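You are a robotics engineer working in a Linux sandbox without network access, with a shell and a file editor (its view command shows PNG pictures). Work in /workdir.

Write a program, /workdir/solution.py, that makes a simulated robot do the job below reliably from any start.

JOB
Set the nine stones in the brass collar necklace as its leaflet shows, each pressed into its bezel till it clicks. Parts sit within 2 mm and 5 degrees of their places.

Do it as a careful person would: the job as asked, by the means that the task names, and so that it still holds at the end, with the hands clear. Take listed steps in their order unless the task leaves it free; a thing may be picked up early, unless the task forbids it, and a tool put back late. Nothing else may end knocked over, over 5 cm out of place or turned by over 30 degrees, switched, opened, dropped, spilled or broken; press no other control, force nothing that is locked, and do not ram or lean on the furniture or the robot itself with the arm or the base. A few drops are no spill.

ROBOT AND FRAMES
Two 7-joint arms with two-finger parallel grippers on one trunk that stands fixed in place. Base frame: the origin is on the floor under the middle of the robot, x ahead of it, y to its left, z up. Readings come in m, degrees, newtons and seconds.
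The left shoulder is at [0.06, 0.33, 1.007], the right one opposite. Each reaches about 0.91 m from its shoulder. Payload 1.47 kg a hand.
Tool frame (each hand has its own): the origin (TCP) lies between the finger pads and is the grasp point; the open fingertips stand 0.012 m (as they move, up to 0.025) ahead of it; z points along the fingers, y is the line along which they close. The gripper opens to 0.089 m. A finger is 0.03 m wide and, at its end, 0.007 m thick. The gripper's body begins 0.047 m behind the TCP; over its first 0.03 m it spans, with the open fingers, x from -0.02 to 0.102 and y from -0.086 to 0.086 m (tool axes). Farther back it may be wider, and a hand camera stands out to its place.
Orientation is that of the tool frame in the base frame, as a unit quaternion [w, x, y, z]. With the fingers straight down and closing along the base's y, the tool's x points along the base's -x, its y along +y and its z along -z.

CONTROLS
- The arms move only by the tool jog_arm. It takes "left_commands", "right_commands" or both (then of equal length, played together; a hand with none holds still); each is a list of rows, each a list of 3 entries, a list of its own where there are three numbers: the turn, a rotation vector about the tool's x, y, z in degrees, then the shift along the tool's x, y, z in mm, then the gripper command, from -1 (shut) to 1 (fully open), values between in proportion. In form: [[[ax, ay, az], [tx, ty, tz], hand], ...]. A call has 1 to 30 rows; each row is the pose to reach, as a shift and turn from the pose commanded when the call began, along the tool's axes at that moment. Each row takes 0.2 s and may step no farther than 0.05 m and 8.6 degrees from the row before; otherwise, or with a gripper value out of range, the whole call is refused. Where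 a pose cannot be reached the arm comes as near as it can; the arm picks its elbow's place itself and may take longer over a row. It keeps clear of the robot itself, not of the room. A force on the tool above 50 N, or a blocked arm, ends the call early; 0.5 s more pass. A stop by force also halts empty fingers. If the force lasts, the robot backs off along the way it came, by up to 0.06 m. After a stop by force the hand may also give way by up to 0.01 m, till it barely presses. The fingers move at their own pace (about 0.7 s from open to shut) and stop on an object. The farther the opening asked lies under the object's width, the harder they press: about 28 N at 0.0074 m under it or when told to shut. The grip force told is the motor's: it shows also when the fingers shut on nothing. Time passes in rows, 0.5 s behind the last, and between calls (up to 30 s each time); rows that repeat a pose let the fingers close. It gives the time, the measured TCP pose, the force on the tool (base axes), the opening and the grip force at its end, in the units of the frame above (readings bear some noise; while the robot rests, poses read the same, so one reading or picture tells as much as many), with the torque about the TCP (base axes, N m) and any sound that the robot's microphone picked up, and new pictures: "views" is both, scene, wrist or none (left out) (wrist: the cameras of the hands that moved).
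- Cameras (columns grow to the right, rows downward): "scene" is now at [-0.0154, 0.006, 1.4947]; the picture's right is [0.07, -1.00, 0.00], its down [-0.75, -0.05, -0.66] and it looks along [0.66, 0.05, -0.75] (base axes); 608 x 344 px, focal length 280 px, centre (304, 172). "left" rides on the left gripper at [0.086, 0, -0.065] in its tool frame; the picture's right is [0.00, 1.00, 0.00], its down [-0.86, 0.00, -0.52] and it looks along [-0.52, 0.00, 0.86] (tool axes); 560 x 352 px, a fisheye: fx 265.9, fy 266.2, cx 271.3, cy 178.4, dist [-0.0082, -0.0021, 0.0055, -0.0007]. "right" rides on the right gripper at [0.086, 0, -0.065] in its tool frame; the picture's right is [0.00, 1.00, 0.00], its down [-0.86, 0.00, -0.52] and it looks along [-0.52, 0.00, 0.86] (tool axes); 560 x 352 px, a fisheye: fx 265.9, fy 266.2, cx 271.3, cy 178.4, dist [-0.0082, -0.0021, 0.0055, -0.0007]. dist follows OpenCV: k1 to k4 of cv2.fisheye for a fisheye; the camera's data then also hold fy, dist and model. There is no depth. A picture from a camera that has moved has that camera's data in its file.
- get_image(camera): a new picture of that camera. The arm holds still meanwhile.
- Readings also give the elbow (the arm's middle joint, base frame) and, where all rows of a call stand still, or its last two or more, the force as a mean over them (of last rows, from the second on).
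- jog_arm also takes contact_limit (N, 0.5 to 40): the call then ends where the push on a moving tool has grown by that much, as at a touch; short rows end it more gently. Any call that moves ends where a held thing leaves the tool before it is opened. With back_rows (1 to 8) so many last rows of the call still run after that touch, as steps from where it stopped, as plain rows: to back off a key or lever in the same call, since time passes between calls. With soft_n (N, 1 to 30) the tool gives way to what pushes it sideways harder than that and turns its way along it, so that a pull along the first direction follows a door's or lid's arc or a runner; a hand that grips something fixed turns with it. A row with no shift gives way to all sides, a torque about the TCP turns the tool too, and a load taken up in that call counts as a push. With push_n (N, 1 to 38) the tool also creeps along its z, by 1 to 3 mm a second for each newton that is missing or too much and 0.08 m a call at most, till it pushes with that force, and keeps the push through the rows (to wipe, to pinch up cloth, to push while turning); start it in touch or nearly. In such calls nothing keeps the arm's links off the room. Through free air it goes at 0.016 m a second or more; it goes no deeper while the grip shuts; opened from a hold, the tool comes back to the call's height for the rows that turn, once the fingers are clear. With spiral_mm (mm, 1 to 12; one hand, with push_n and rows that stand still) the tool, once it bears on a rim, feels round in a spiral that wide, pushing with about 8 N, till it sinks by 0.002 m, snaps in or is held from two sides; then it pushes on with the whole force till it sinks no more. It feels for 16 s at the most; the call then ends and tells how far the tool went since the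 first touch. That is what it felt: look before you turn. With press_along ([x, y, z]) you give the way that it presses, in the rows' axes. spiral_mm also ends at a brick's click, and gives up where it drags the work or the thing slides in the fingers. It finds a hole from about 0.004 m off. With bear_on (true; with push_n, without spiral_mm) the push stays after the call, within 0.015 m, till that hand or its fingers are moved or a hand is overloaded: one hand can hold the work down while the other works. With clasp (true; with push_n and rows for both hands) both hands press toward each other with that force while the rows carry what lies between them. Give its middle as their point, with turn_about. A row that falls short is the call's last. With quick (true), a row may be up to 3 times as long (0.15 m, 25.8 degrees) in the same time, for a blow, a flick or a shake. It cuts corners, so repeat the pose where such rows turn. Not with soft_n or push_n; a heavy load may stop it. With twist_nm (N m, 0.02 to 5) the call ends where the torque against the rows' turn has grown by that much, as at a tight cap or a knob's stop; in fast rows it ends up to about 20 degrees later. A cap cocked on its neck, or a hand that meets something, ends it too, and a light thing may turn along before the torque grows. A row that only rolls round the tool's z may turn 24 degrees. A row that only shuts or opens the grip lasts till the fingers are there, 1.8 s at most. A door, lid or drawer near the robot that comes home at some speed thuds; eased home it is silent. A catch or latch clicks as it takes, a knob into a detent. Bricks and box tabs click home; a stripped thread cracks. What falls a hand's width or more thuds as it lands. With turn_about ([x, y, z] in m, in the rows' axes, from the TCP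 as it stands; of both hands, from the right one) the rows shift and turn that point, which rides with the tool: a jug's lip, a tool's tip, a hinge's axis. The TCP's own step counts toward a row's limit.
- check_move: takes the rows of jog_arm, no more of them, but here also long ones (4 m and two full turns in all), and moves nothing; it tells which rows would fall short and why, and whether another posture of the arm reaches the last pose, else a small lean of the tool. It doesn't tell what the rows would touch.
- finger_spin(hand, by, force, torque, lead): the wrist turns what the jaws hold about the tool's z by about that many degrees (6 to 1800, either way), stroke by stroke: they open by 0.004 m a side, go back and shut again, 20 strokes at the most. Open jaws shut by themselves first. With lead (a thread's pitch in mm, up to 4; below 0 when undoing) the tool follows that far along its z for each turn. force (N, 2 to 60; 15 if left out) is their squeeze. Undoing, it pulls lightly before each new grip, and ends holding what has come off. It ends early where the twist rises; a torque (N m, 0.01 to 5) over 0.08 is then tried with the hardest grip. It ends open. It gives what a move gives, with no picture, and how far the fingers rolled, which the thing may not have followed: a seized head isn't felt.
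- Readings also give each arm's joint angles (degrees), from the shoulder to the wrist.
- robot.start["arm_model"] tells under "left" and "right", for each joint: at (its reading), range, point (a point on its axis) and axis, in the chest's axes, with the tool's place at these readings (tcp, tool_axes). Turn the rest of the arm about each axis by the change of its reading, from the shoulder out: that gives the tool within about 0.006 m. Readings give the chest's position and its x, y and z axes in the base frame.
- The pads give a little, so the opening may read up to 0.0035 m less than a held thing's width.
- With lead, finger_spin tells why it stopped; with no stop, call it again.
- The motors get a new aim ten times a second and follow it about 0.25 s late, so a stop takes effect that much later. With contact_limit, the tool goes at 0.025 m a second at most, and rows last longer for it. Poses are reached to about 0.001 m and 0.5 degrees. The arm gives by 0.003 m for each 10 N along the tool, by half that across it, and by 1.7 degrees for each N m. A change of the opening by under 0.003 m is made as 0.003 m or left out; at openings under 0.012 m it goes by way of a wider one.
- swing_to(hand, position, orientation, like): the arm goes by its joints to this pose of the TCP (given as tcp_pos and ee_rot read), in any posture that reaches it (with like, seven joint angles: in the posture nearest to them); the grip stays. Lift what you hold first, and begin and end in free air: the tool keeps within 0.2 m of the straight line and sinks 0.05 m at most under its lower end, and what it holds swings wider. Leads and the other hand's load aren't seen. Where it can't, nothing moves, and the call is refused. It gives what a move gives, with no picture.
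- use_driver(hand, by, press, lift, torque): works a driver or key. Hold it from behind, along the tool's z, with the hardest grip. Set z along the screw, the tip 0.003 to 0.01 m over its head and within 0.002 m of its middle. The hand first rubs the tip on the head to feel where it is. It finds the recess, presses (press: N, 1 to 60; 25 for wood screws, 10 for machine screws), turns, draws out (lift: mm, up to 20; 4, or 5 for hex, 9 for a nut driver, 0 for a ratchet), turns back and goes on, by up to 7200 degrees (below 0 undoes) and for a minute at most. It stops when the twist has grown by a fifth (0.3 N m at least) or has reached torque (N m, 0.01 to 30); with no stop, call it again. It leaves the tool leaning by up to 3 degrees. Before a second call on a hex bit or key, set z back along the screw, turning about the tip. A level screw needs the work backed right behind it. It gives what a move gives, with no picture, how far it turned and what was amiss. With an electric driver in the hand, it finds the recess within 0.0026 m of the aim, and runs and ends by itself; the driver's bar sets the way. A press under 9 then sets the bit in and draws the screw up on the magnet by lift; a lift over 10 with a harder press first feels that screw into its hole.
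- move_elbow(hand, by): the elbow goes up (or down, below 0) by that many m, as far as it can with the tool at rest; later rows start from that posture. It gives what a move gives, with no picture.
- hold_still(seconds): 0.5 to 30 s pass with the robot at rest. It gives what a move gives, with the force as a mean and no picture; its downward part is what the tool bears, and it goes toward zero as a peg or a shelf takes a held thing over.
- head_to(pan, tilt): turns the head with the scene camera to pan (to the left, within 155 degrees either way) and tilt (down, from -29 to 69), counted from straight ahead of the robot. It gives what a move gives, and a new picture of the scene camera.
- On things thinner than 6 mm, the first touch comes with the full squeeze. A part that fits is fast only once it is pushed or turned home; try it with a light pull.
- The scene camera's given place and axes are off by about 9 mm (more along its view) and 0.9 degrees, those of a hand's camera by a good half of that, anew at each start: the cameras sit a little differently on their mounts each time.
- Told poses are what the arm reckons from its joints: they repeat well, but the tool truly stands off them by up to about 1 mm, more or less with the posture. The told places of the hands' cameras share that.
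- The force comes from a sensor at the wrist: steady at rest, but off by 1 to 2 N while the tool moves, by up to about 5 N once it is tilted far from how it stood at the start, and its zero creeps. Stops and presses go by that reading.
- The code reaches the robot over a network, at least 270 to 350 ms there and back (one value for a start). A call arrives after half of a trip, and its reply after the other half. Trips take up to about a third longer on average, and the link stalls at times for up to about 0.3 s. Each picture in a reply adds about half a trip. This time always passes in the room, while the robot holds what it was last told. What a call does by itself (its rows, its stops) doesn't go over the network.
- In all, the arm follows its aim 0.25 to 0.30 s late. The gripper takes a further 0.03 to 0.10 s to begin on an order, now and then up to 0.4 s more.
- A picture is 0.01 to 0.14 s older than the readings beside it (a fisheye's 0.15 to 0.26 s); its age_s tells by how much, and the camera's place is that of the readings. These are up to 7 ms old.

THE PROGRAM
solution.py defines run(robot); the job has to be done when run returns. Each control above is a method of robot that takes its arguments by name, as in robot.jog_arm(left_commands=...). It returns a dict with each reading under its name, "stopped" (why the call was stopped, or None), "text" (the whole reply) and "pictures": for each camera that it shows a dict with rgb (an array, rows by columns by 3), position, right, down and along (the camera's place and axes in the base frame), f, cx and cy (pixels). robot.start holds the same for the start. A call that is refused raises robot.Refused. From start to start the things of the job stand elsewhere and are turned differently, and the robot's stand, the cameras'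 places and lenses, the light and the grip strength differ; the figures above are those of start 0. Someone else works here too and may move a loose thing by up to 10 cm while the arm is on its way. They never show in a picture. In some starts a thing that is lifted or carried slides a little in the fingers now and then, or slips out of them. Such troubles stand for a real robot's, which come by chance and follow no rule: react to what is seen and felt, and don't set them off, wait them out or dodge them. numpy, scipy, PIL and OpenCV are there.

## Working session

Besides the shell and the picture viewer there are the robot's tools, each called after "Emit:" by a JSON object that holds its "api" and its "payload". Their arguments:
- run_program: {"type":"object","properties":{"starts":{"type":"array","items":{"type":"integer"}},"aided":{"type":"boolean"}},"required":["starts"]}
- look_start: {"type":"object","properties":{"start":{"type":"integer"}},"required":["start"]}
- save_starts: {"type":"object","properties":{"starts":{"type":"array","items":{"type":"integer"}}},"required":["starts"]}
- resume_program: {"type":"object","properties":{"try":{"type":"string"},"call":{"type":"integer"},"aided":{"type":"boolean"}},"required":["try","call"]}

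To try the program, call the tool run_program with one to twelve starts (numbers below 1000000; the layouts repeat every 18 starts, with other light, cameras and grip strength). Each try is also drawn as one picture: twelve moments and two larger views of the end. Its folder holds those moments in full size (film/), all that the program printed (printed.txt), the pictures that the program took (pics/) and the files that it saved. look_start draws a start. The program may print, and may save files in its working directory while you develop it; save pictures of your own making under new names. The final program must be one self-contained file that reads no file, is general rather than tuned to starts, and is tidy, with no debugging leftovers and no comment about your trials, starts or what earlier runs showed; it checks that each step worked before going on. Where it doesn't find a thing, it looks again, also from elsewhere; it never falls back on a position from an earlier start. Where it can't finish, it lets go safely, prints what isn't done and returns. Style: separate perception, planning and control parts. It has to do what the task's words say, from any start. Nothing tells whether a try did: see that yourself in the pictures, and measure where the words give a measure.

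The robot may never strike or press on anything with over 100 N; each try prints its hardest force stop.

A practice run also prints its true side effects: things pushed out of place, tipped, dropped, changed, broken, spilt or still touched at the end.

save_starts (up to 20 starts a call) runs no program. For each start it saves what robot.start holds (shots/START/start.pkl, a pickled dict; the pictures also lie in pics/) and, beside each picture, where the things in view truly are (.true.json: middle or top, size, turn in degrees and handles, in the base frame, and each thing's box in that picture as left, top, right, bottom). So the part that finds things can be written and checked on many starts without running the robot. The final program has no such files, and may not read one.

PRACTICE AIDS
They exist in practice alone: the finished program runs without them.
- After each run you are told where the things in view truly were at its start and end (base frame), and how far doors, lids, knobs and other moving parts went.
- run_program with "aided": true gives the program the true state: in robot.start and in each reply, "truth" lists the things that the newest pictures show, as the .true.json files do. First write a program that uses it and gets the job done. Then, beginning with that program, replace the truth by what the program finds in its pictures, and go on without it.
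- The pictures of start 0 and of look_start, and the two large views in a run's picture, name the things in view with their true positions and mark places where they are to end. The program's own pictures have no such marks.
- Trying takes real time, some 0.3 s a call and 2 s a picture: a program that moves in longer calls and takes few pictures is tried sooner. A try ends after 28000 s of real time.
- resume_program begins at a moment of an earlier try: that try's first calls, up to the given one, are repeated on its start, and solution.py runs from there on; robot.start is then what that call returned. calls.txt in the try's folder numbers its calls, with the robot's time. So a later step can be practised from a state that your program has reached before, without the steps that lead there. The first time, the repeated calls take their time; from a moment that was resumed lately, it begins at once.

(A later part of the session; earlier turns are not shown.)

```bash
cd /workdir && cat src/d2_survey.py src/d3_stone.py; cat dev/ed.py; head -40 dev/trace.py
```

```text
# ---------------------------------------------------------------------------- finding stones

SURVEY_CELL = 1.5 * MM
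# The stones' tones, less those of the mat, and their areas (square mm); and how much these vary.
STONE_LOOKS = {"purple": (0.62, -0.17, 0.0, 600), "pink": (0.46, 0.3, 0.35, 340), "red": (0.6, 0.82, -0.15, 260)}
LOOK_SPREAD = np.array([0.15, 0.13, 0.15, 130])


@dataclass(eq=False)
class Sighting:
    kind: Kind
    place: np.ndarray
    strength: float


def stand_out(tone, shown):
    """How far a stone-sized patch stands out of its surroundings as magenta, as green and as white."""
    magenta, warm, bright = np.moveaxis(tone, -1, 0)
    white = np.clip(1.6 - abs(magenta - 0.14) / 0.1, 0, 1) * np.clip(2.0 - abs(warm - 0.15) / 0.2, 0, 1) \
        * np.clip(bright / 0.4, 0, 1)
    maps = []
    for measure, width in ((np.maximum(magenta, 0.14), 26 * MM), (np.maximum(-magenta, 0.0), 22 * MM), (bright, 18 * MM)):
        core = cv2.morphologyEx(np.where(shown, measure, -9).astype(np.float32), cv2.MORPH_OPEN, disc(4.5 * MM / SURVEY_CELL))
        ground = cv2.morphologyEx(np.where(shown, measure, 9).astype(np.float32), cv2.MORPH_OPEN, disc(width / SURVEY_CELL))
        maps.append(np.clip(core - ground, 0, 1))
    return np.dstack([maps[0], 1.4 * maps[1], 0.7 * maps[2] * white])


def survey(views, low, high, collar, leaflet):
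    """The stones that at least two of the views show between two corners of the table."""
    grid = level_grid((low[0], high[0]), (low[1], high[1]), SURVEY_CELL, TABLE_Z + 12 * MM)
    grid[over_block(collar, grid), 2] = collar.origin[2] + 8 * MM
    layers = []
    for view in views:
        pixels = view.project(grid)
        rays = unit(view.camera.origin - grid)
        shown = view.shows(pixels) & ~behind_leaflet(leaflet, view.camera.origin, grid) & (rays[..., 2] > 0.45)
        whole = tones(view.rgb[::4, ::4])
        mat = whole[mat_coloured(whole)]
        tone = tones(cv2.medianBlur(view.sample(pixels), 5)) - (np.median(mat, 0) if len(mat) > 50 else (-0.16, -0.16, 4.75))
        layer = np.dstack([stand_out(tone, shown), tone])
        layer[cv2.erode(shown.astype(np.uint8), disc(4)) == 0] = np.nan
        layers.append(layer)
    layers = np.sort(np.array(layers, np.float32), axis=0)
    count = np.isfinite(layers[..., :1]).sum(0)
    rank = np.where(np.arange(6) < 3, count - 2, (count - 1) // 2)      # second best response, middle tone
    merged = np.where(count >= 2, np.take_along_axis(layers, np.maximum(rank, 0)[None], 0)[0], 0)
    merged[on_plate(collar, grid), 2] *= 0.35                           # brass glints white

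    found = []
    for channel in range(3):
        response = cv2.GaussianBlur(merged[..., channel], (0, 0), 2)
        tops = (response == cv2.dilate(response, disc(16 * MM / SURVEY_CELL))) & (response > 0.15)
        for row, column in np.argwhere(tops):
            strength = response[row, column]
            near = np.linalg.norm(grid - grid[row, column], axis=-1) < 24 * MM
            labels, _ = ndimage.label(near & (response > 0.55 * strength))
            patch = labels == labels[row, column]
            look = np.append(np.median(merged[patch][:, 3:], 0), patch.sum() * (SURVEY_CELL / MM) ** 2)
            name = ("", "green", "white")[channel] or min(
                STONE_LOOKS, key=lambda name: np.sum(((look - STONE_LOOKS[name]) / LOOK_SPREAD) ** 2))
            found.append(Sighting(KIND[name], grid[patch].mean(0), strength))
    kept = []
    for sighting in sorted(found, key=lambda s: -s.strength):
        if all(np.linalg.norm(sighting.place - other.place) > 15 * MM for other in kept):
            kept.append(sighting)
    return kept


# ---------------------------------------------------------------------------- the pose of a stone

def edge_inset(kind, normals):
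    """How far inside its true outline a stone's edge shows: most where its glossy wall mirrors the table."""
    slope = np.degrees(np.arcsin(np.clip(normals[..., 2], -1, 1)))
    if kind.name in ("white", "red"):
        return np.full_like(slope, 0.2 * MM if kind.name == "white" else 0.3 * MM)
    return np.interp(slope, (-40, -30, -20, -10, 0, 10, 40), (0.2, 0.4, 1.0, 1.2, 0.5, 0.35, 0.3)) * MM


def planes_through(view, pixels, outward):
    """Normals of the planes through the camera that touch an outline at these pixels."""
    normals = unit(np.cross(view.rays(pixels + outward[:, ::-1] * [-1, 1]), view.rays(pixels)))
    return normals * np.sign((normals * view.rays(pixels + outward)).sum(1))[:, None]


def stone_layers(view, kind):
    """The picture as Lab colours, with a fourth layer that is high on stones of this kind."""
    tone = tones(view.rgb)
    measure = {"green": -1.5 * tone[..., 0], "white": 0.7 * tone[..., 2]}.get(kind.name, tone[..., 0])
    return np.dstack([cv2.cvtColor(view.rgb / 255, cv2.COLOR_RGB2Lab), measure]).astype(np.float32)


def edge_strength(view, kind, pixels):
    """Along rows of pixels that lead outward from a stone: how much each looks like its edge, 0 to 1."""
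    if kind not in view.layers:
        view.layers[kind] = stone_layers(view, kind)
    values = view.sample(pixels, view.layers[kind])
    slope = ndimage.gaussian_filter1d(values[..., :3], 3.5, axis=1, order=1) / PROFILE_STEP
    sharp = np.linalg.norm(slope * [1.0 if kind.name == "white" else 0.5, 1.0, 1.0], axis=-1)
    fall = -ndimage.gaussian_filter1d(values[..., 3], 5.0, axis=1, order=1) / PROFILE_STEP
    least = 0.3 if kind.name == "white" else 0.0
    return sharp / (sharp + 8.0) * np.clip(fall / 0.05, least, 1.0), sharp


def trace_outline(view, kind, place):
    """The closed line round a place that follows the stone's edge best, as pixels."""
    centre = view.project(place)
    scale = view.focal[0] / np.linalg.norm(place - view.camera.origin)
    longest = np.linalg.norm(kind.points, axis=1).max()
    angles = np.radians(np.arange(0, 360, 6))
    outward = np.c_[np.cos(angles), np.sin(angles)]
    for slack in (6 * MM, 3 * MM):
        radii = np.arange(max(7 * MM - slack, 2 * MM) * scale, (longest + slack) * scale * 1.1, PROFILE_STEP)
        pixels = centre + outward[:, None] * radii[:, None]
        gain = edge_strength(view, kind, pixels)[0] * view.shows(pixels)
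        bend = 0.15 * (np.log(radii[:, None] / radii) / (angles[1] - angles[0])) ** 2
        total, came_from = np.zeros(len(radii)), []
        for row in np.vstack([gain] * 3):
            options = total - bend
            came_from.append(options.argmax(1))
            total = options.max(1) + row
        path = [total.argmax()]
        for back in came_from[:0:-1]:
            path.append(back[path[-1]])
        line = centre + outward * radii[path[::-1][len(angles):2 * len(angles)], None]
        centre = 0.5 * (line.min(0) + line.max(0))
    return line


def touching_planes(view, line):
    """Outward normals of planes through the camera that touch the traced outline."""
    angles = np.radians(np.arange(0, 360, 12))
    outward = np.c_[np.cos(angles), np.sin(angles)]
    return planes_through(view, line[(outward @ line.T).argmax(1)], outward)


def attitudes(kind):
    """Turns that cover every way in which a stone can lie."""
    spins = np.arange(0, kind.symmetry or 1, 15.0)
    turns = [(side, tilt, spin - side) for tilt in (0, 12, 22, 33, 50, 70, 90, 110, 135, 158, 180)
             for side in np.linspace(0, 360, 1 + round(20 * np.sin(np.radians(tilt)) ** 0.5), endpoint=False)
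             for spin in spins]
    return Rotation.from_euler("ZYZ", turns, degrees=True).as_matrix()


def rough_poses(views, kind, place):
    """For each way of lying (flat, tilted, on its side, upside down) the poses that fit the outlines best."""
    planes = [touching_planes(view, trace_outline(view, kind, place)) for view in views]
    normals = np.vstack(planes)
    limits = np.concatenate([n @ view.camera.origin for view, n in zip(views, planes)])
    turns = attitudes(kind)
    targets = limits - np.array([kind.extent(normals @ turn) for turn in turns]) + edge_inset(kind, normals @ turns)
    weights = np.ones_like(targets)
    for _ in range(4):
        weighted = normals * weights[..., None]
        origins = np.linalg.solve(weighted.transpose(0, 2, 1) @ normals,
                                  (weighted * targets[..., None]).sum(1)[..., None])[..., 0]
        misfit = (origins @ normals.T - targets) / (0.6 * MM)
        weights = 1 / (1 + misfit ** 2)
    cost = np.log1p(misfit ** 2).mean(1)
    domes = turns[:, :, 2]
    tilts = np.degrees(np.arccos(np.clip(domes[:, 2], -1, 1)))

    def best(among, count):
        return list(np.flatnonzero(among)[np.argsort(cost[among])[:count]])

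    sideways = (tilts > 45) & (tilts < 120)
    chosen = best(sideways, 1)
    chosen += best(sideways & (domes @ domes[chosen[0]] < -0.5), 1)
    chosen += best(tilts < 5, 1) + best((tilts > 5) & (tilts < 45), 3) + best(tilts > 120, 2)
    return [Pose(origins[i], turns[i]) for i in chosen if cost[i] < cost.min() + 0.7]


def silhouette(view, kind, pose, count=56):
    """Points of the stone, in its own frame, evenly round its outline in the picture; their pixels and normals."""
    pixels = view.project(pose.place(kind.points))
    hull = cv2.convexHull(pixels.astype(np.float32), returnPoints=False)[:, 0]
    hull = np.append(hull, hull[0])
    run = np.append(0, np.linalg.norm(np.diff(pixels[hull], axis=0), axis=1).cumsum())

    def at(values, shift=0.0):
        marks = ((np.arange(count) + shift) / count % 1) * run[-1]
        return np.stack([np.interp(marks, run, column) for column in values[hull].T], 1)

    normals = unit(at(pixels, 0.5) - at(pixels, -0.5))[:, ::-1] * [1, -1]
    return at(kind.points), at(pixels), normals


def stone_edges(view, kind, pose, reach, shift=0.0):
    """Where the picture has the stone's edge near its outline, and the share of the outline that shows."""
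    points, pixels, normals = silhouette(view, kind, pose)
    inset = edge_inset(kind, planes_through(view, pixels, normals) @ pose.axes) * view.focal[0] \
        / np.linalg.norm(pose.origin - view.camera.origin)
    pixels = pixels + shift - inset[:, None] * normals
    offsets = np.arange(-reach - 3, reach + 3.01, PROFILE_STEP)
    strength, sharp = edge_strength(view, kind, pixels[:, None] + normals[:, None] * offsets[:, None])
    crest = sharp >= ndimage.maximum_filter1d(sharp, 3, axis=1)
    rating = strength * crest * np.exp(-0.5 * (offsets / reach) ** 2) * (abs(offsets) <= reach)
    index = rating.argmax(1)
    around = np.clip(index[:, None] + [-1, 0, 1], 0, len(offsets) - 1)
    offset = offsets[index] + peaks(np.take_along_axis(sharp, around, 1), np.array([0.0, 0.0, 0.0]))[0]
    shown = view.shows(pixels)
    good = shown & (rating.max(1) > 0.05)
    return (points[good], (pixels + normals * (offset + inset)[:, None])[good], normals[good]), shown.sum()


def fit_stone(views, kind, guess, sigma, reaches=(3, 2, 1.5), wobble=0.5):
    """The stone's pose by its edges, and the share of its outlines that agrees with it.

    sigma bounds the change (shift and turn, base axes); each picture may lie `wobble` pixels off.
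    """
    count = len(views)
    sigma = np.concatenate([sigma, [0.3], [wobble] * 2 * count])
    total, agreement = np.zeros(len(sigma)), 0.0
    for reach in reaches:
        shifts = total[7:].reshape(-1, 2)
        found = [stone_edges(view, kind, guess.nudged(total), reach, shift) for view, shift in zip(views, shifts)]

        def misfit(x):
            x = total + x
            pose = guess.nudged(x)
            return np.concatenate([edge_misfit(view, pose, edges, x[6]) + edges[2] @ shift
                                   for view, (edges, _), shift in zip(views, found, x[7:].reshape(-1, 2))])

        if sum(len(edges[0]) for edges, _ in found) < 8 * count:
            return guess, 0.0
        step, _ = robust_fit(misfit, [1e-5] * 3 + [1e-3] * 3 + [0.1] * (1 + 2 * count), -total, sigma, max(0.4, reach / 4))
        agreement = np.exp(-(misfit(step) / 0.6) ** 2).sum() / sum(shown for _, shown in found)
        total = total + step
    return guess.nudged(total), agreement


FREE = np.array([3 * MM] * 3 + [0.2] * 3)
LYING_FLAT = np.array([3 * MM, 3 * MM, 0.4 * MM, 1e-4, 1e-4, 0.2])
LEAST_AGREEMENT = 0.45


def locate_stone(views, kind, place, collar):
    """The stone near a place, or None.

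    From above, a stone on its dome has nearly the outline of one propped on an edge.
    Only on the open pad, where nothing can prop it, are the two surely told apart.
    """
    on_pad = on_open_pad(collar, place)
    levels = resting_levels(collar, place)

    def gap(pose):
        return min((Stone(kind, pose).lowest - level for level in levels), key=abs)

    def merit(fit):
        pose, agreement = fit
        unlikely = 0.2 * (12 < pose.tilt < 50) if on_pad else 0.04 * (pose.tilt > 120)
        return agreement - 0.04 * min((gap(pose) / MM) ** 2, 4) - unlikely

    guesses = rough_poses(views, kind, place)
    guesses += [guess.shifted(-gap(guess) * UP) for guess in guesses if guess.tilt < 5]
    fits = [fit_stone(views, kind, guess, FREE, (3, 2, 1.5, 1.5)) for guess in guesses]
    pose, agreement = max(fits, key=merit, default=(None, 0.0))
    if agreement < LEAST_AGREEMENT:
        return None
    if pose.tilt < 9:
        level = Pose(pose.origin, rot_z(pose.yaw))
        if abs(gap(level)) < 1.8 * MM:
            level, level_agreement = fit_stone(views, kind, level.shifted(-gap(level) * UP), LYING_FLAT)
            if level_agreement > agreement - 0.08:
                return Stone(kind, Pose(level.origin, rot_z(level.yaw)), flat=True)
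    return Stone(kind, pose)


def check_stone(view, stone):
    """The stone's pose anew from one picture, at its known height and tilt, or None if it is not there."""
    sigma = np.array([2 * MM, 2 * MM, 0.1 * MM, 1e-3, 1e-3, 0.08 if stone.kind.symmetry else 1e-3])
    fits = [fit_stone([view], stone.kind, stone.pose, sigma, reaches, wobble=0.02)
            for reaches in ((3, 2, 1.5), (6, 4, 2, 1.5))]
    pose, agreement = max(fits, key=lambda fit: fit[1])
    return pose if agreement > 0.7 * LEAST_AGREEMENT else None


def sub(path, old, new):
    s=open(path).read()
    assert s.count(old)==1, (path, old[:60], s.count(old))
    open(path,'w').write(s.replace(old,new))
def between(path, start, end, new):
    s=open(path).read(); i=s.index(start); j=s.index(end,i)
    open(path,'w').write(s[:i]+new+s[j:])
g='/workdir/src/g_control.py'; h='/workdir/src/h_job.py'; f='/workdir/src/f_grasp.py'; e='/workdir/src/e_plan.py'; t='/workdir/dev/trace.py'


# ---- dev tracing (not part of the final program)
import pickle, functools, traceback
np.set_printoptions(precision=1, suppress=True, linewidth=200)
LOG=[]; OUT=open('trace.txt','w'); NOW={'t':0,'truth':{}, 'job':None,'n':0}
def say(*a): print('[%d %.0f]'%(NOW['n'],NOW['t']),*a,file=OUT,flush=True)
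def mm(p): return np.round(np.asarray(p)*1000,1)
class Proxy:
    def __init__(s,r): s._r=r; s.start=r.start; s.Refused=r.Refused
    def __getattr__(s,n):
        f=getattr(s._r,n)
        def g(**k):
            r=f(**k); NOW['t']=r.get('time_s',NOW['t']); NOW['n']+=1
            if r.get('truth'): NOW['truth']=r['truth']
            if r.get('pictures'): NOW['pic']=r['pictures']
            extra=[l for l in r['text'].split('\n') if l and not l.startswith(('left','right','chest','head','time','stops so far','truth'))]
            if n in('move_elbow','swing_to'): say('    ',n,k['hand'][0],np.round(NOW.get('q',{}).get(k['hand'],[0])[:3]),'->',np.round(r[k['hand']+'_joint angles'][:3]),r['stopped'] or '')
            if 'left_joint angles' in r: NOW['q']={h:r[h+'_joint angles'] for h in('left','right')}
            if n=='jog_arm':
                side='left' if 'left_commands' in k else 'right'; opts={a:b for a,b in k.items() if 'commands' not in a}
                if any('reach' in e for e in extra): say('    q',r[side+'_joint angles'])
                if 'push_n' in opts or extra or np.linalg.norm(r[side+'_ft_force'])>4.5:
                    say('    jog',side[0],list(opts),mm(r[side+'_tcp_pos']),'F',r[side+'_ft_force'],'op',r[side+'_opening'],[e.replace('the force on the tool changed by as much as was asked; the commanded pose now lies on the row\'s line, as far along as the tool got','touch')[:260] for e in extra])
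            return r
        return g
def desc(x):
    if isinstance(x,Arm): return x.side[0]
    if isinstance(x,Kind): return x.name
    if isinstance(x,Pose): return 'P(%s y%.1f t%.1f)'%(mm(x.origin),x.yaw,x.tilt)
    if isinstance(x,Stance): return 'S(%s y%.1f l%.1f)'%(mm(x.tip),wrap(x.yaw),x.lean)
    if isinstance(x,Stone): return 'Stone(%s %s flat=%s low %.1f)'%(x.kind.name,desc(x.pose),x.flat,x.lowest*1000)
    if isinstance(x,Sighting): return '%s%s%.2f'%(x.kind.name,mm(x.place).round(),x.strength)
    if isinstance(x,Carry): return 'Carry(%.1f %s %s -> %s %s)'%(x.cost,x.side,desc(x.pick),desc(x.put),'bezel' if x.into_bezel else 'pad')
    if isinstance(x,(tuple,list)): return '('+', '.join(desc(y) for y in x if not isinstance(y,(View,Job)))+')'
    if isinstance(x,View): return 'view'
    if isinstance(x,np.ndarray): return str(mm(x)) if x.size<7 else 'arr'
    if isinstance(x,(float,np.floating)): return '%.4g'%x
    return str(x)
def traced(f,name,pre=True,args=True):
```

```bash
cd /workdir; sed -n 40,200p dev/trace.py; awk 'length>120{print FILENAME": "FNR": "length}' src/*.py; grep -n "robust_fit" src/*.py
```

```text
def traced(f,name,pre=True,args=True):
    @functools.wraps(f)
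    def g(*a,**k):
        if pre: say('>',name,desc(a) if args else '')
        r=f(*a,**k)
        if r is not None or not pre: say('  =',name,desc(r))
        return r
    return g
for n in 'examine pick lay_down insert press_home overview find_collar put_back put_down_here'.split(): setattr(Job,n,traced(getattr(Job,n),n))
for n in 'plan line_up'.split(): setattr(Job,n,traced(getattr(Job,n),n,False))
calibrate=traced(calibrate,'calibrate',False)
_fc=fit_collar
def fit_collar(v,g,*a,**k):
    r=_fc(v,g,*a,**k)
    if 'slack' not in k: say('    collar',desc(r[0]),r[1],'moved',mm(r[0].origin-g.origin),'%.2f'%wrap(r[0].yaw-g.yaw))
    return r
_fs=fit_stone
def fit_stone(*a,**k):
    r=_fs(*a,**k); NOW.setdefault('ag',[]).append((round(r[0].tilt),round(float(r[1]),2))); return r
_cs=check_stone
def check_stone(v,st,*a,**k):
    NOW['ag']=[]; r=_cs(v,st,*a,**k); LOG[-1]['check']=(st.kind.name,st.pose.origin,st.pose.axes,None if r is None else (r.origin,r.axes))
    say('    check pic',len(LOG)-1,None if r is None else (mm((r.origin-st.pose.origin)@rot_z(NOW['yaw'])),round(wrap(r.yaw-st.pose.yaw),1)),[a for _,a in NOW['ag']]); return r
_ls=locate_stone
def locate_stone(vs,kind,place,collar):
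    NOW['ag']=[]; r=_ls(vs,kind,place,collar); T=[t for t in NOW['truth'] if kind.name in t['name'] and t['name'].endswith('stone')]
    t=min(T,key=lambda t:np.linalg.norm(place-t['centre']),default=None)
    LOG[-1]['locate']=(kind.name,place,collar.origin,collar.axes)
    say('    locate pic',len(LOG)-1,NOW['ag'],'TRUE',t and (t['centre'],t['yaw'],t['tilt'])); return r
_look=Arm.look
def look(s):
    v=_look(s); NOW['yaw']=s.stance.yaw; LOG.append(dict(pic=NOW['pic'][s.side],side=s.side,tool=(s.tool.origin,s.tool.axes),opening=s.opening,mount=s.mount.copy(),truth=NOW['truth'],n=NOW['n'])); return v
Arm.look=look
_ns=Table.note_stones
def note_stones(s,*a):
    old=list(s.loose); _ns(s,*a); say('    seen',desc([x for x in s.loose if not any(x is o for o in old)]))
Table.note_stones=note_stones
_so=Arm.set_opening
def set_opening(s,o): _so(s,o); say('    opening %.1f -> %.1f'%(o*1000,s.opening*1000),desc(s.stance))
Arm.set_opening=set_opening
_sa=Arm.stands_at
def stands_at(s,st,slack):
    r=_sa(s,st,slack)
    if not r: say('    off',s.side[0],desc(s.stance),'want',desc(st),s.reply[s.side+'_joint angles'])
    return r
Arm.stands_at=stands_at
_td=Arm.touch_down
def touch_down(s,st,**k):
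    r=_td(s,st,**k); say('    touch_down',None if r is None else mm((s.stance.tip-st.tip)@rot_z(st.yaw))); return r
Arm.touch_down=touch_down
_tr=Trouble.__init__
def _ti(s,*a): Exception.__init__(s,*a); say('!! TROUBLE',*a)
Trouble.__init__=_ti
SPOIL=[]; SPOILING=True
_wo=Job.work_on; _lp=landing_price
def work_on(s,kind,place):
    global check_stone
    if len(s.table.done) in SPOIL:
        st=s.examine(kind,place)
        if st.pose.tilt>165 or NOW.get('spoils',0)>=4:
            SPOIL.remove(len(s.table.done)); NOW['spoils']=0; say('SPOILED',desc(st))
        else:
            NOW['spoils']=NOW.get('spoils',0)+1
            if st.pose.tilt<50 and not st.flat: m=st
            else:
                m=Stone(kind,Pose(st.pose.origin,st.pose.axes@rot_y(180)))
                m.pose=m.pose.shifted(UP*(st.lowest-m.lowest))
            c=s.plan(m,True); keep=check_stone; check_stone=lambda v,x:x.pose
            try: s.pick(m,c)
            finally: check_stone=keep
            s.load.held=s.arm.tool.inverse().times(Pose(s.arm.tool.place(s.load.held.origin)+st.pose.origin-m.pose.origin,st.pose.axes))
            s.lay_down(); return
    _wo(s,kind,place)
Job.work_on=work_on
_run=run
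def run(robot):
    T=[x for x in robot.start.get('truth',[]) if 'setting block' in x['name']]
    if T and SPOILING:
        k=int(T[0]['centre'][0]*1000); SPOIL.extend([[0,4,7],[1,5,8],[2,3,6],[0,3,8]][k%4])
    try: _run(Proxy(robot))
    except Exception: say(traceback.format_exc()); raise
    finally: say('END'); pickle.dump(LOG,open('log.pkl','wb'))
src/d2_survey.py: 22: 122
src/d2_survey.py: 23: 126
src/d2_survey.py: 24: 124
src/d2_survey.py: 40: 125
src/d3_stone.py: 158: 123
src/e_plan.py: 60: 123
src/f_grasp.py: 47: 122
src/f_grasp.py: 160: 126
src/f_grasp.py: 213: 125
src/h_job.py: 46: 127
src/h_job.py: 77: 125
src/h_job.py: 273: 125
src/h_job.py: 399: 124
src/h_job.py: 433: 125
src/c_vision.py:87:def robust_fit(misfit, steps, prior_mean, prior_sigma, scale, rounds=3):
src/c_vision.py:173:        step, _ = robust_fit(lambda x: edge_misfit(view, guess.nudged(total + x), edges, total[6] + x[6]),
src/c_vision.py:203:        total += robust_fit(lambda x: misfit(total + x), pose_steps * 2 + [0.1] + pose_steps * count,
src/d3_stone.py:158:        step, _ = robust_fit(misfit, [1e-5] * 3 + [1e-3] * 3 + [0.1] * (1 + 2 * count), -total, sigma, max(0.4, reach / 4))
```

```bash
cd /workdir && cat src/c_vision.py src/d1_table.py
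```

```text
# ======================================================================================
# Perception
# ======================================================================================

class View:
    """A picture with its camera; `mount` corrects the told camera pose (shift, turn; camera axes)."""

    def __init__(self, picture, mount=np.zeros(6)):
        u, _, vt = np.linalg.svd(np.array([picture["right"], picture["down"], picture["along"]], float).T)
        self.told = Pose(np.array(picture["position"], float), u @ vt)
        self.rgb = np.asarray(picture["rgb"]).astype(np.float32)
        self.focal = np.array([picture["f"], picture.get("fy", picture["f"])], float)
        self.centre = np.array([picture["cx"], picture["cy"]], float)
        self.dist = picture["dist"] if picture.get("model") == "fisheye" else None
        self.hidden = np.zeros(self.rgb.shape[:2], np.uint8)
        self.layers = {}
        self.remount(mount)

    def without(self, bodies):
        """The same view, less the parts of the picture that these convex bodies cover."""
        view = copy(self)
        view.hidden = self.hidden.copy()
        for corners in bodies:
            cv2.fillConvexPoly(view.hidden, cv2.convexHull(self.project(corners).round().astype(np.int32)), 1)
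        return view

    def remount(self, mount):
        self.camera = self.told.times(Pose(mount[:3], rot_vec(mount[3:6])))

    def _bend(self, angle):
        k, a2 = self.dist, angle * angle
        return 1 + a2 * (k[0] + a2 * (k[1] + a2 * (k[2] + a2 * k[3])))

    def project(self, points):
        p = self.camera.local(points)
        if self.dist is None:
            return p[..., :2] / np.maximum(p[..., 2:], 1e-3) * self.focal + self.centre
        radius = np.hypot(p[..., 0], p[..., 1]) + 1e-12
        angle = np.minimum(np.arctan2(radius, p[..., 2]), 1.5)
        return p[..., :2] * (angle * self._bend(angle) / radius)[..., None] * self.focal + self.centre

    def rays(self, pixels):
        m = (np.asarray(pixels, float) - self.centre) / self.focal
        if self.dist is None:
            return unit(np.concatenate([m, np.ones_like(m[..., :1])], -1)) @ self.camera.axes.T
        bent = np.linalg.norm(m, axis=-1, keepdims=True) + 1e-12
        angle = bent
        for _ in range(5):
            angle = bent / self._bend(angle)
        return np.concatenate([m / bent * np.sin(angle), np.cos(angle)], -1) @ self.camera.axes.T

    def on_level(self, pixels, z):
        rays = self.rays(pixels)
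        return self.camera.origin + rays * ((z - self.camera.origin[2]) / rays[..., 2:])

    def shows(self, pixels, margin=3):
        height, width = self.rgb.shape[:2]
        inside = np.all((pixels > margin) & (pixels < np.array([width, height]) - 1 - margin), -1)
        if self.dist is not None:
            inside &= np.linalg.norm(pixels - [width / 2, height / 2], axis=-1) < 0.49 * width - margin
        column, row = np.moveaxis(np.where(inside[..., None], pixels, 0).astype(int), -1, 0)
        return inside & (self.hidden[row, column] == 0)

    def sample(self, pixels, image=None):
        image = self.rgb if image is None else image
        flat = np.asarray(pixels, np.float32)
        return cv2.remap(image, flat[..., 0], flat[..., 1], cv2.INTER_CUBIC, borderMode=cv2.BORDER_REPLICATE)


PROFILE_STEP = 0.25     # pixels between samples across an edge


def profiles(view, pixels, normals, reach):
    """Colours along each normal, and the offsets (pixels) at which they were taken."""
    offsets = np.arange(-reach, reach + 0.01, PROFILE_STEP)
    return view.sample(pixels[:, None] + normals[:, None] * offsets[:, None]), offsets


def peaks(strength, offsets):
    """Offset and height of the highest point of each row, to a fraction of a sample."""
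    index = strength[:, 1:-1].argmax(1) + 1
    before, top, after = (strength[np.arange(len(index)), index + k] for k in (-1, 0, 1))
    fraction = np.clip(0.5 * (before - after) / np.minimum(before - 2 * top + after, -1e-6), -1, 1)
    return offsets[index] + fraction * PROFILE_STEP, top, index


def robust_fit(misfit, steps, prior_mean, prior_sigma, scale, rounds=3):
    """Gauss-Newton with Cauchy weights on misfit(x) (pixels), from x = 0; gives x and its covariance."""
    x = np.zeros(len(steps))
    base = misfit(x)
    slope = np.stack([(misfit(np.eye(len(x))[i] * step) - base) / step for i, step in enumerate(steps)], 1)
    stiffness = np.diag(1 / np.asarray(prior_sigma, float) ** 2)
    for _ in range(rounds + 2):
        weight = 1 / (1 + ((base + slope @ x) / scale) ** 2) / scale ** 2
        normal = slope.T @ (slope * weight[:, None]) + stiffness
        x = np.linalg.solve(normal, stiffness @ prior_mean - slope.T @ (weight * base))
    return x, np.linalg.inv(normal)


# ---------------------------------------------------------------------------- the collar

OUTLINE, OUTLINE_NORMALS = plate_outline()


def yellowness(rgb):
    return (0.5 * (rgb[..., 0] + rgb[..., 1]) - rgb[..., 2]) / (rgb.mean(-1) + 15)


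def level_grid(x_range, y_range, cell, z):
    x, y = np.meshgrid(np.arange(*x_range, cell), np.arange(*y_range, cell))
    return np.dstack([x, y, np.full_like(x, z)])


def search_collar(view, plate_z):
    """Rough pose of the collar anywhere on the table, by its brass arc on the dark pad."""
    cell, half = 3 * MM, 162 * MM
    grid = level_grid((0.1, 1.1), (-0.65, 0.65), cell, plate_z)
    pixels = view.project(grid)
    brass = np.clip((yellowness(view.sample(pixels)) - 0.1) / 0.4, 0, 1)
    evidence = ((brass - 0.4) * view.shows(pixels)).astype(np.float32)
    patch = level_grid((-half, half + cell / 2), (-half, half + cell / 2), cell, 0.0)
    best = (-np.inf, None)
    for yaw in np.arange(0.0, 360.0, 4.0):
        local = patch @ rot_z(yaw) + np.append(BLOCK_CENTRE, 0)
        angle = np.degrees(np.arctan2(local[..., 0], -local[..., 1]))
        depth = plate_half_width(angle) - abs(np.hypot(local[..., 0], local[..., 1]) - ARC_RADIUS)
        plate = (depth > 0) & (abs(angle) < ARC_END)
        pad = np.all(abs(local[..., :2] - BLOCK_CENTRE) < BLOCK_HALF - 4 * MM, -1) & ~plate
        template = (plate / plate.sum() - pad / pad.sum()).astype(np.float32)
        _, score, _, (column, row) = cv2.minMaxLoc(cv2.matchTemplate(evidence, template, cv2.TM_CCORR))
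        if score > best[0]:
            middle = grid[row + len(patch) // 2, column + len(patch) // 2]
            best = (score, Pose(middle - rot_z(yaw) @ np.append(BLOCK_CENTRE, 0), rot_z(yaw)))
    return best[1] if best[0] > 0.2 else None


def plate_edges(view, collar, reach):
    """Where the picture has brass-to-pad edges near the outline: model points, pixels, normals."""
    points = OUTLINE.copy()
    facing = ((collar.local(view.camera.origin) - points) * OUTLINE_NORMALS).sum(1) > 0
    points[facing, 2] -= PLATE_THICKNESS
    pixels = view.project(collar.place(points))
    along = unit(view.project(collar.place(points + np.cross(UP, OUTLINE_NORMALS) * 1e-4)) - pixels)
    normals = along[:, ::-1] * [-1, 1]
    colours, offsets = profiles(view, pixels, normals, reach + 2)
    brass = colours @ np.array([0.75, 0.25, -0.8], np.float32)
    fall = -ndimage.gaussian_filter1d(brass, 2.5, axis=1, order=1)
    offset, height, index = peaks(fall[:, 8:-8], offsets[8:-8])
    rows = np.arange(len(index))
    inner, outer = yellowness(colours[rows, index]), yellowness(colours[rows, index + 16])
    good = view.shows(pixels) & (height > 1.5) & (inner > 0.2) & (outer < 0.6 * inner) & (outer < 0.3)
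    return points[good], (pixels + normals * offset[:, None])[good], normals[good]


def edge_misfit(view, pose, edges, bias):
    points, pixels, normals = edges
    return ((view.project(pose.place(points)) - pixels) * normals).sum(1) + bias


def fit_collar(view, guess, reaches, slack=1.0, turn=0.2):
    """The collar's pose in one picture, and how many outline points agree with it.

    Height and tilt may leave those of the guess by `slack` times what the arm's readings can be off,
    and the yaw by about `turn` radians.
    """
    sigma = np.array([0.02, 0.02, 0.5 * MM * slack, 0.002 * slack, 0.002 * slack, turn, 0.3])
    total, agreeing = np.zeros(7), 0
    for reach in reaches:
        pose = guess.nudged(total)
        edges = plate_edges(view, pose, reach)
        if len(edges[0]) < 20:
            return guess, 0
        step, _ = robust_fit(lambda x: edge_misfit(view, guess.nudged(total + x), edges, total[6] + x[6]),
                             [1e-5] * 3 + [1e-4] * 3 + [0.1], -total, sigma, max(0.3, reach / 5))
        total += step
        agreeing = int((abs(edge_misfit(view, guess.nudged(total), edges, total[6])) < 0.6).sum())
    return guess.nudged(total), agreeing


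def calibrate(views, collar):
    """The camera's mount and the collar's pose from views of the resting collar, and the worst misfit."""
    count = len(views)
    poses = [fit_collar(view, collar, (20, 12, 6, 3), slack=10)[0] for view in views]
    seen = [view.camera.inverse().times(pose) for view, pose in zip(views, poses)]
    mean_yaw = heading(sum(pose.axes[:, 0] for pose in poses))
    level = Pose(np.append(np.median([pose.origin[:2] for pose in poses], 0), collar.origin[2]), rot_z(mean_yaw))
    edges = [plate_edges(view, pose, 2) for view, pose in zip(views, poses)]
    if min(len(found[0]) for found in edges) < 40:
        return np.zeros(6), collar, np.inf

    def misfit(x):
        parts = []
        for i, view in enumerate(views):
            view.remount(x[:6])
            parts.append(edge_misfit(view, level.nudged(x[6:12] + x[13 + 6 * i:19 + 6 * i]), edges[i], x[12]))
        return np.concatenate(parts)

    pose_steps = [1e-5] * 3 + [1e-4] * 3
    sigma = [4 * MM] * 3 + [0.008] * 3 + [0.02, 0.02, 0.5 * MM, 1e-3, 1e-3, 0.1, 0.3] \
        + ([0.25 * MM] * 3 + [0.0012] * 3) * count
    total = np.zeros(len(sigma))
    for scale in (4.0, 1.0, 0.3, 0.3):
        total += robust_fit(lambda x: misfit(total + x), pose_steps * 2 + [0.1] + pose_steps * count,
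                            -total, sigma, scale)[0]
    misfit(total)
    collar = level.nudged(total[6:12])
    worst = max(np.linalg.norm(view.camera.times(pose).origin - collar.origin) for view, pose in zip(views, seen))
    return total[:6], Pose(collar.origin, rot_z(collar.yaw)), worst


# ---------------------------------------------------------------------------- the mat and the leaflet

def tones(rgb):
    """How magenta (rather than green), how warm (rather than blue) and how bright a colour is."""
    red, green, blue = np.moveaxis(np.log(np.maximum(rgb, 0) + 12), -1, 0)
    return np.stack([(red + blue) / 2 - green, red - blue, (red + green + blue) / 3], -1)


def mat_coloured(tone):
    return (tone[..., 0] < -0.085) & (tone[..., 0] > -0.3) & (tone[..., 1] < 0.25)


def disc(radius):
    return cv2.getStructuringElement(cv2.MORPH_ELLIPSE, (2 * round(radius) + 1,) * 2)


def find_mat(view):
    """The four corners of the green mat that the work lies on."""
    grid = level_grid((0.1, 1.3), (-0.9, 0.9), 5 * MM, TABLE_Z)
    pixels = view.project(grid)
    mat = mat_coloured(tones(cv2.blur(view.sample(pixels), (3, 3)))) & view.shows(pixels)
    labels, count = ndimage.label(cv2.morphologyEx(mat.astype(np.uint8), cv2.MORPH_OPEN, disc(2)))
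    sizes = np.bincount(labels.ravel(), minlength=2)
    large = np.isin(labels, 1 + np.flatnonzero(sizes[1:] > 400))
    if large.sum() < 3000:
        return None
    return cv2.boxPoints(cv2.minAreaRect(grid[large][:, :2].astype(np.float32)))


def depth_in(corners, point):
    """How far a point lies inside a polygon; below 0 outside."""
    return cv2.pointPolygonTest(corners, (float(point[0]), float(point[1])), True)


def leaflet_border(gap):
    """Pairs of points, this far inside and outside the edge of the leaflet's face, in its frame."""
    half, slope = LEAFLET_WIDTH / 2, np.tan(np.radians(LEAFLET_LEAN))
    pairs = [[(0, y, s * gap) for s in (1, -1)] for y in np.linspace(-0.96, 0.96, 24) * half]
    pairs += [[(0, side * (half - s * gap), z) for s in (1, -1)]
              for side in (1, -1) for z in np.linspace(0.01, 0.11, 8)]
    pairs = np.array(pairs, float)
    pairs[..., 0] = pairs[..., 2] * slope
    return pairs


def fit_leaflet(views, guess, spans, steps):
    """The pose near the guess at which the leaflet's white margin stands out best, and how well it does."""
    border = leaflet_border(max(steps[0], 3 * MM))
    x, y = np.meshgrid(*(np.arange(-span, span + 1e-6, step) for span, step in zip(spans[:2], steps)))
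    shifts = np.c_[x.ravel(), y.ravel(), np.zeros(x.size)]
    whiteness = [np.log(view.rgb.min(-1) + 12) for view in views]
    best = (-np.inf, guess)
    for turn in np.arange(-spans[2], spans[2] + 1e-6, steps[2]):
        turned = Pose(guess.origin, rot_z(guess.yaw + turn))
        points = turned.place(border).reshape(1, -1, 3) + shifts[:, None]
        total, count = 0.0, 1e-6
        for view, image in zip(views, whiteness):
            pixels = view.project(points)
            values, shown = view.sample(pixels, image), view.shows(pixels)
            shown = shown[:, 0::2] & shown[:, 1::2]
            total += (np.clip(values[:, 0::2] - values[:, 1::2], -0.5, 0.5) * shown).sum(1)
            count += shown.sum(1)
        score = total / np.maximum(count, len(border))
        if score.max() > best[0]:
            best = (score.max(), turned.shifted(shifts[score.argmax()]))
    return best[1], best[0]


def search_leaflet(view, collar):
    """The leaflet, which stands beyond the collar and faces the robot."""
    guess = Pose(np.append(block_middle(collar)[:2] + [0.2, 0.0], TABLE_Z), np.eye(3))
    leaflet, score = fit_leaflet([view], guess, (0.2, 0.25, 30), (6 * MM, 8 * MM, 2.0))
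    return leaflet if score > 0.15 else None


def behind_leaflet(leaflet, eye, points):
    eye, points = leaflet.local(eye), leaflet.local(points)
    normal = np.array([1.0, 0.0, -np.tan(np.radians(LEAFLET_LEAN))])
    beyond = points @ normal > -6 * MM
    part = (eye @ normal) / np.minimum((eye - points) @ normal, -1e-6)
    crossing = eye + part[..., None] * (points - eye)
    return beyond & (abs(crossing[..., 1]) < LEAFLET_WIDTH / 2 + 8 * MM) & (crossing[..., 2] < LEAFLET_HEIGHT + 0.01)
```

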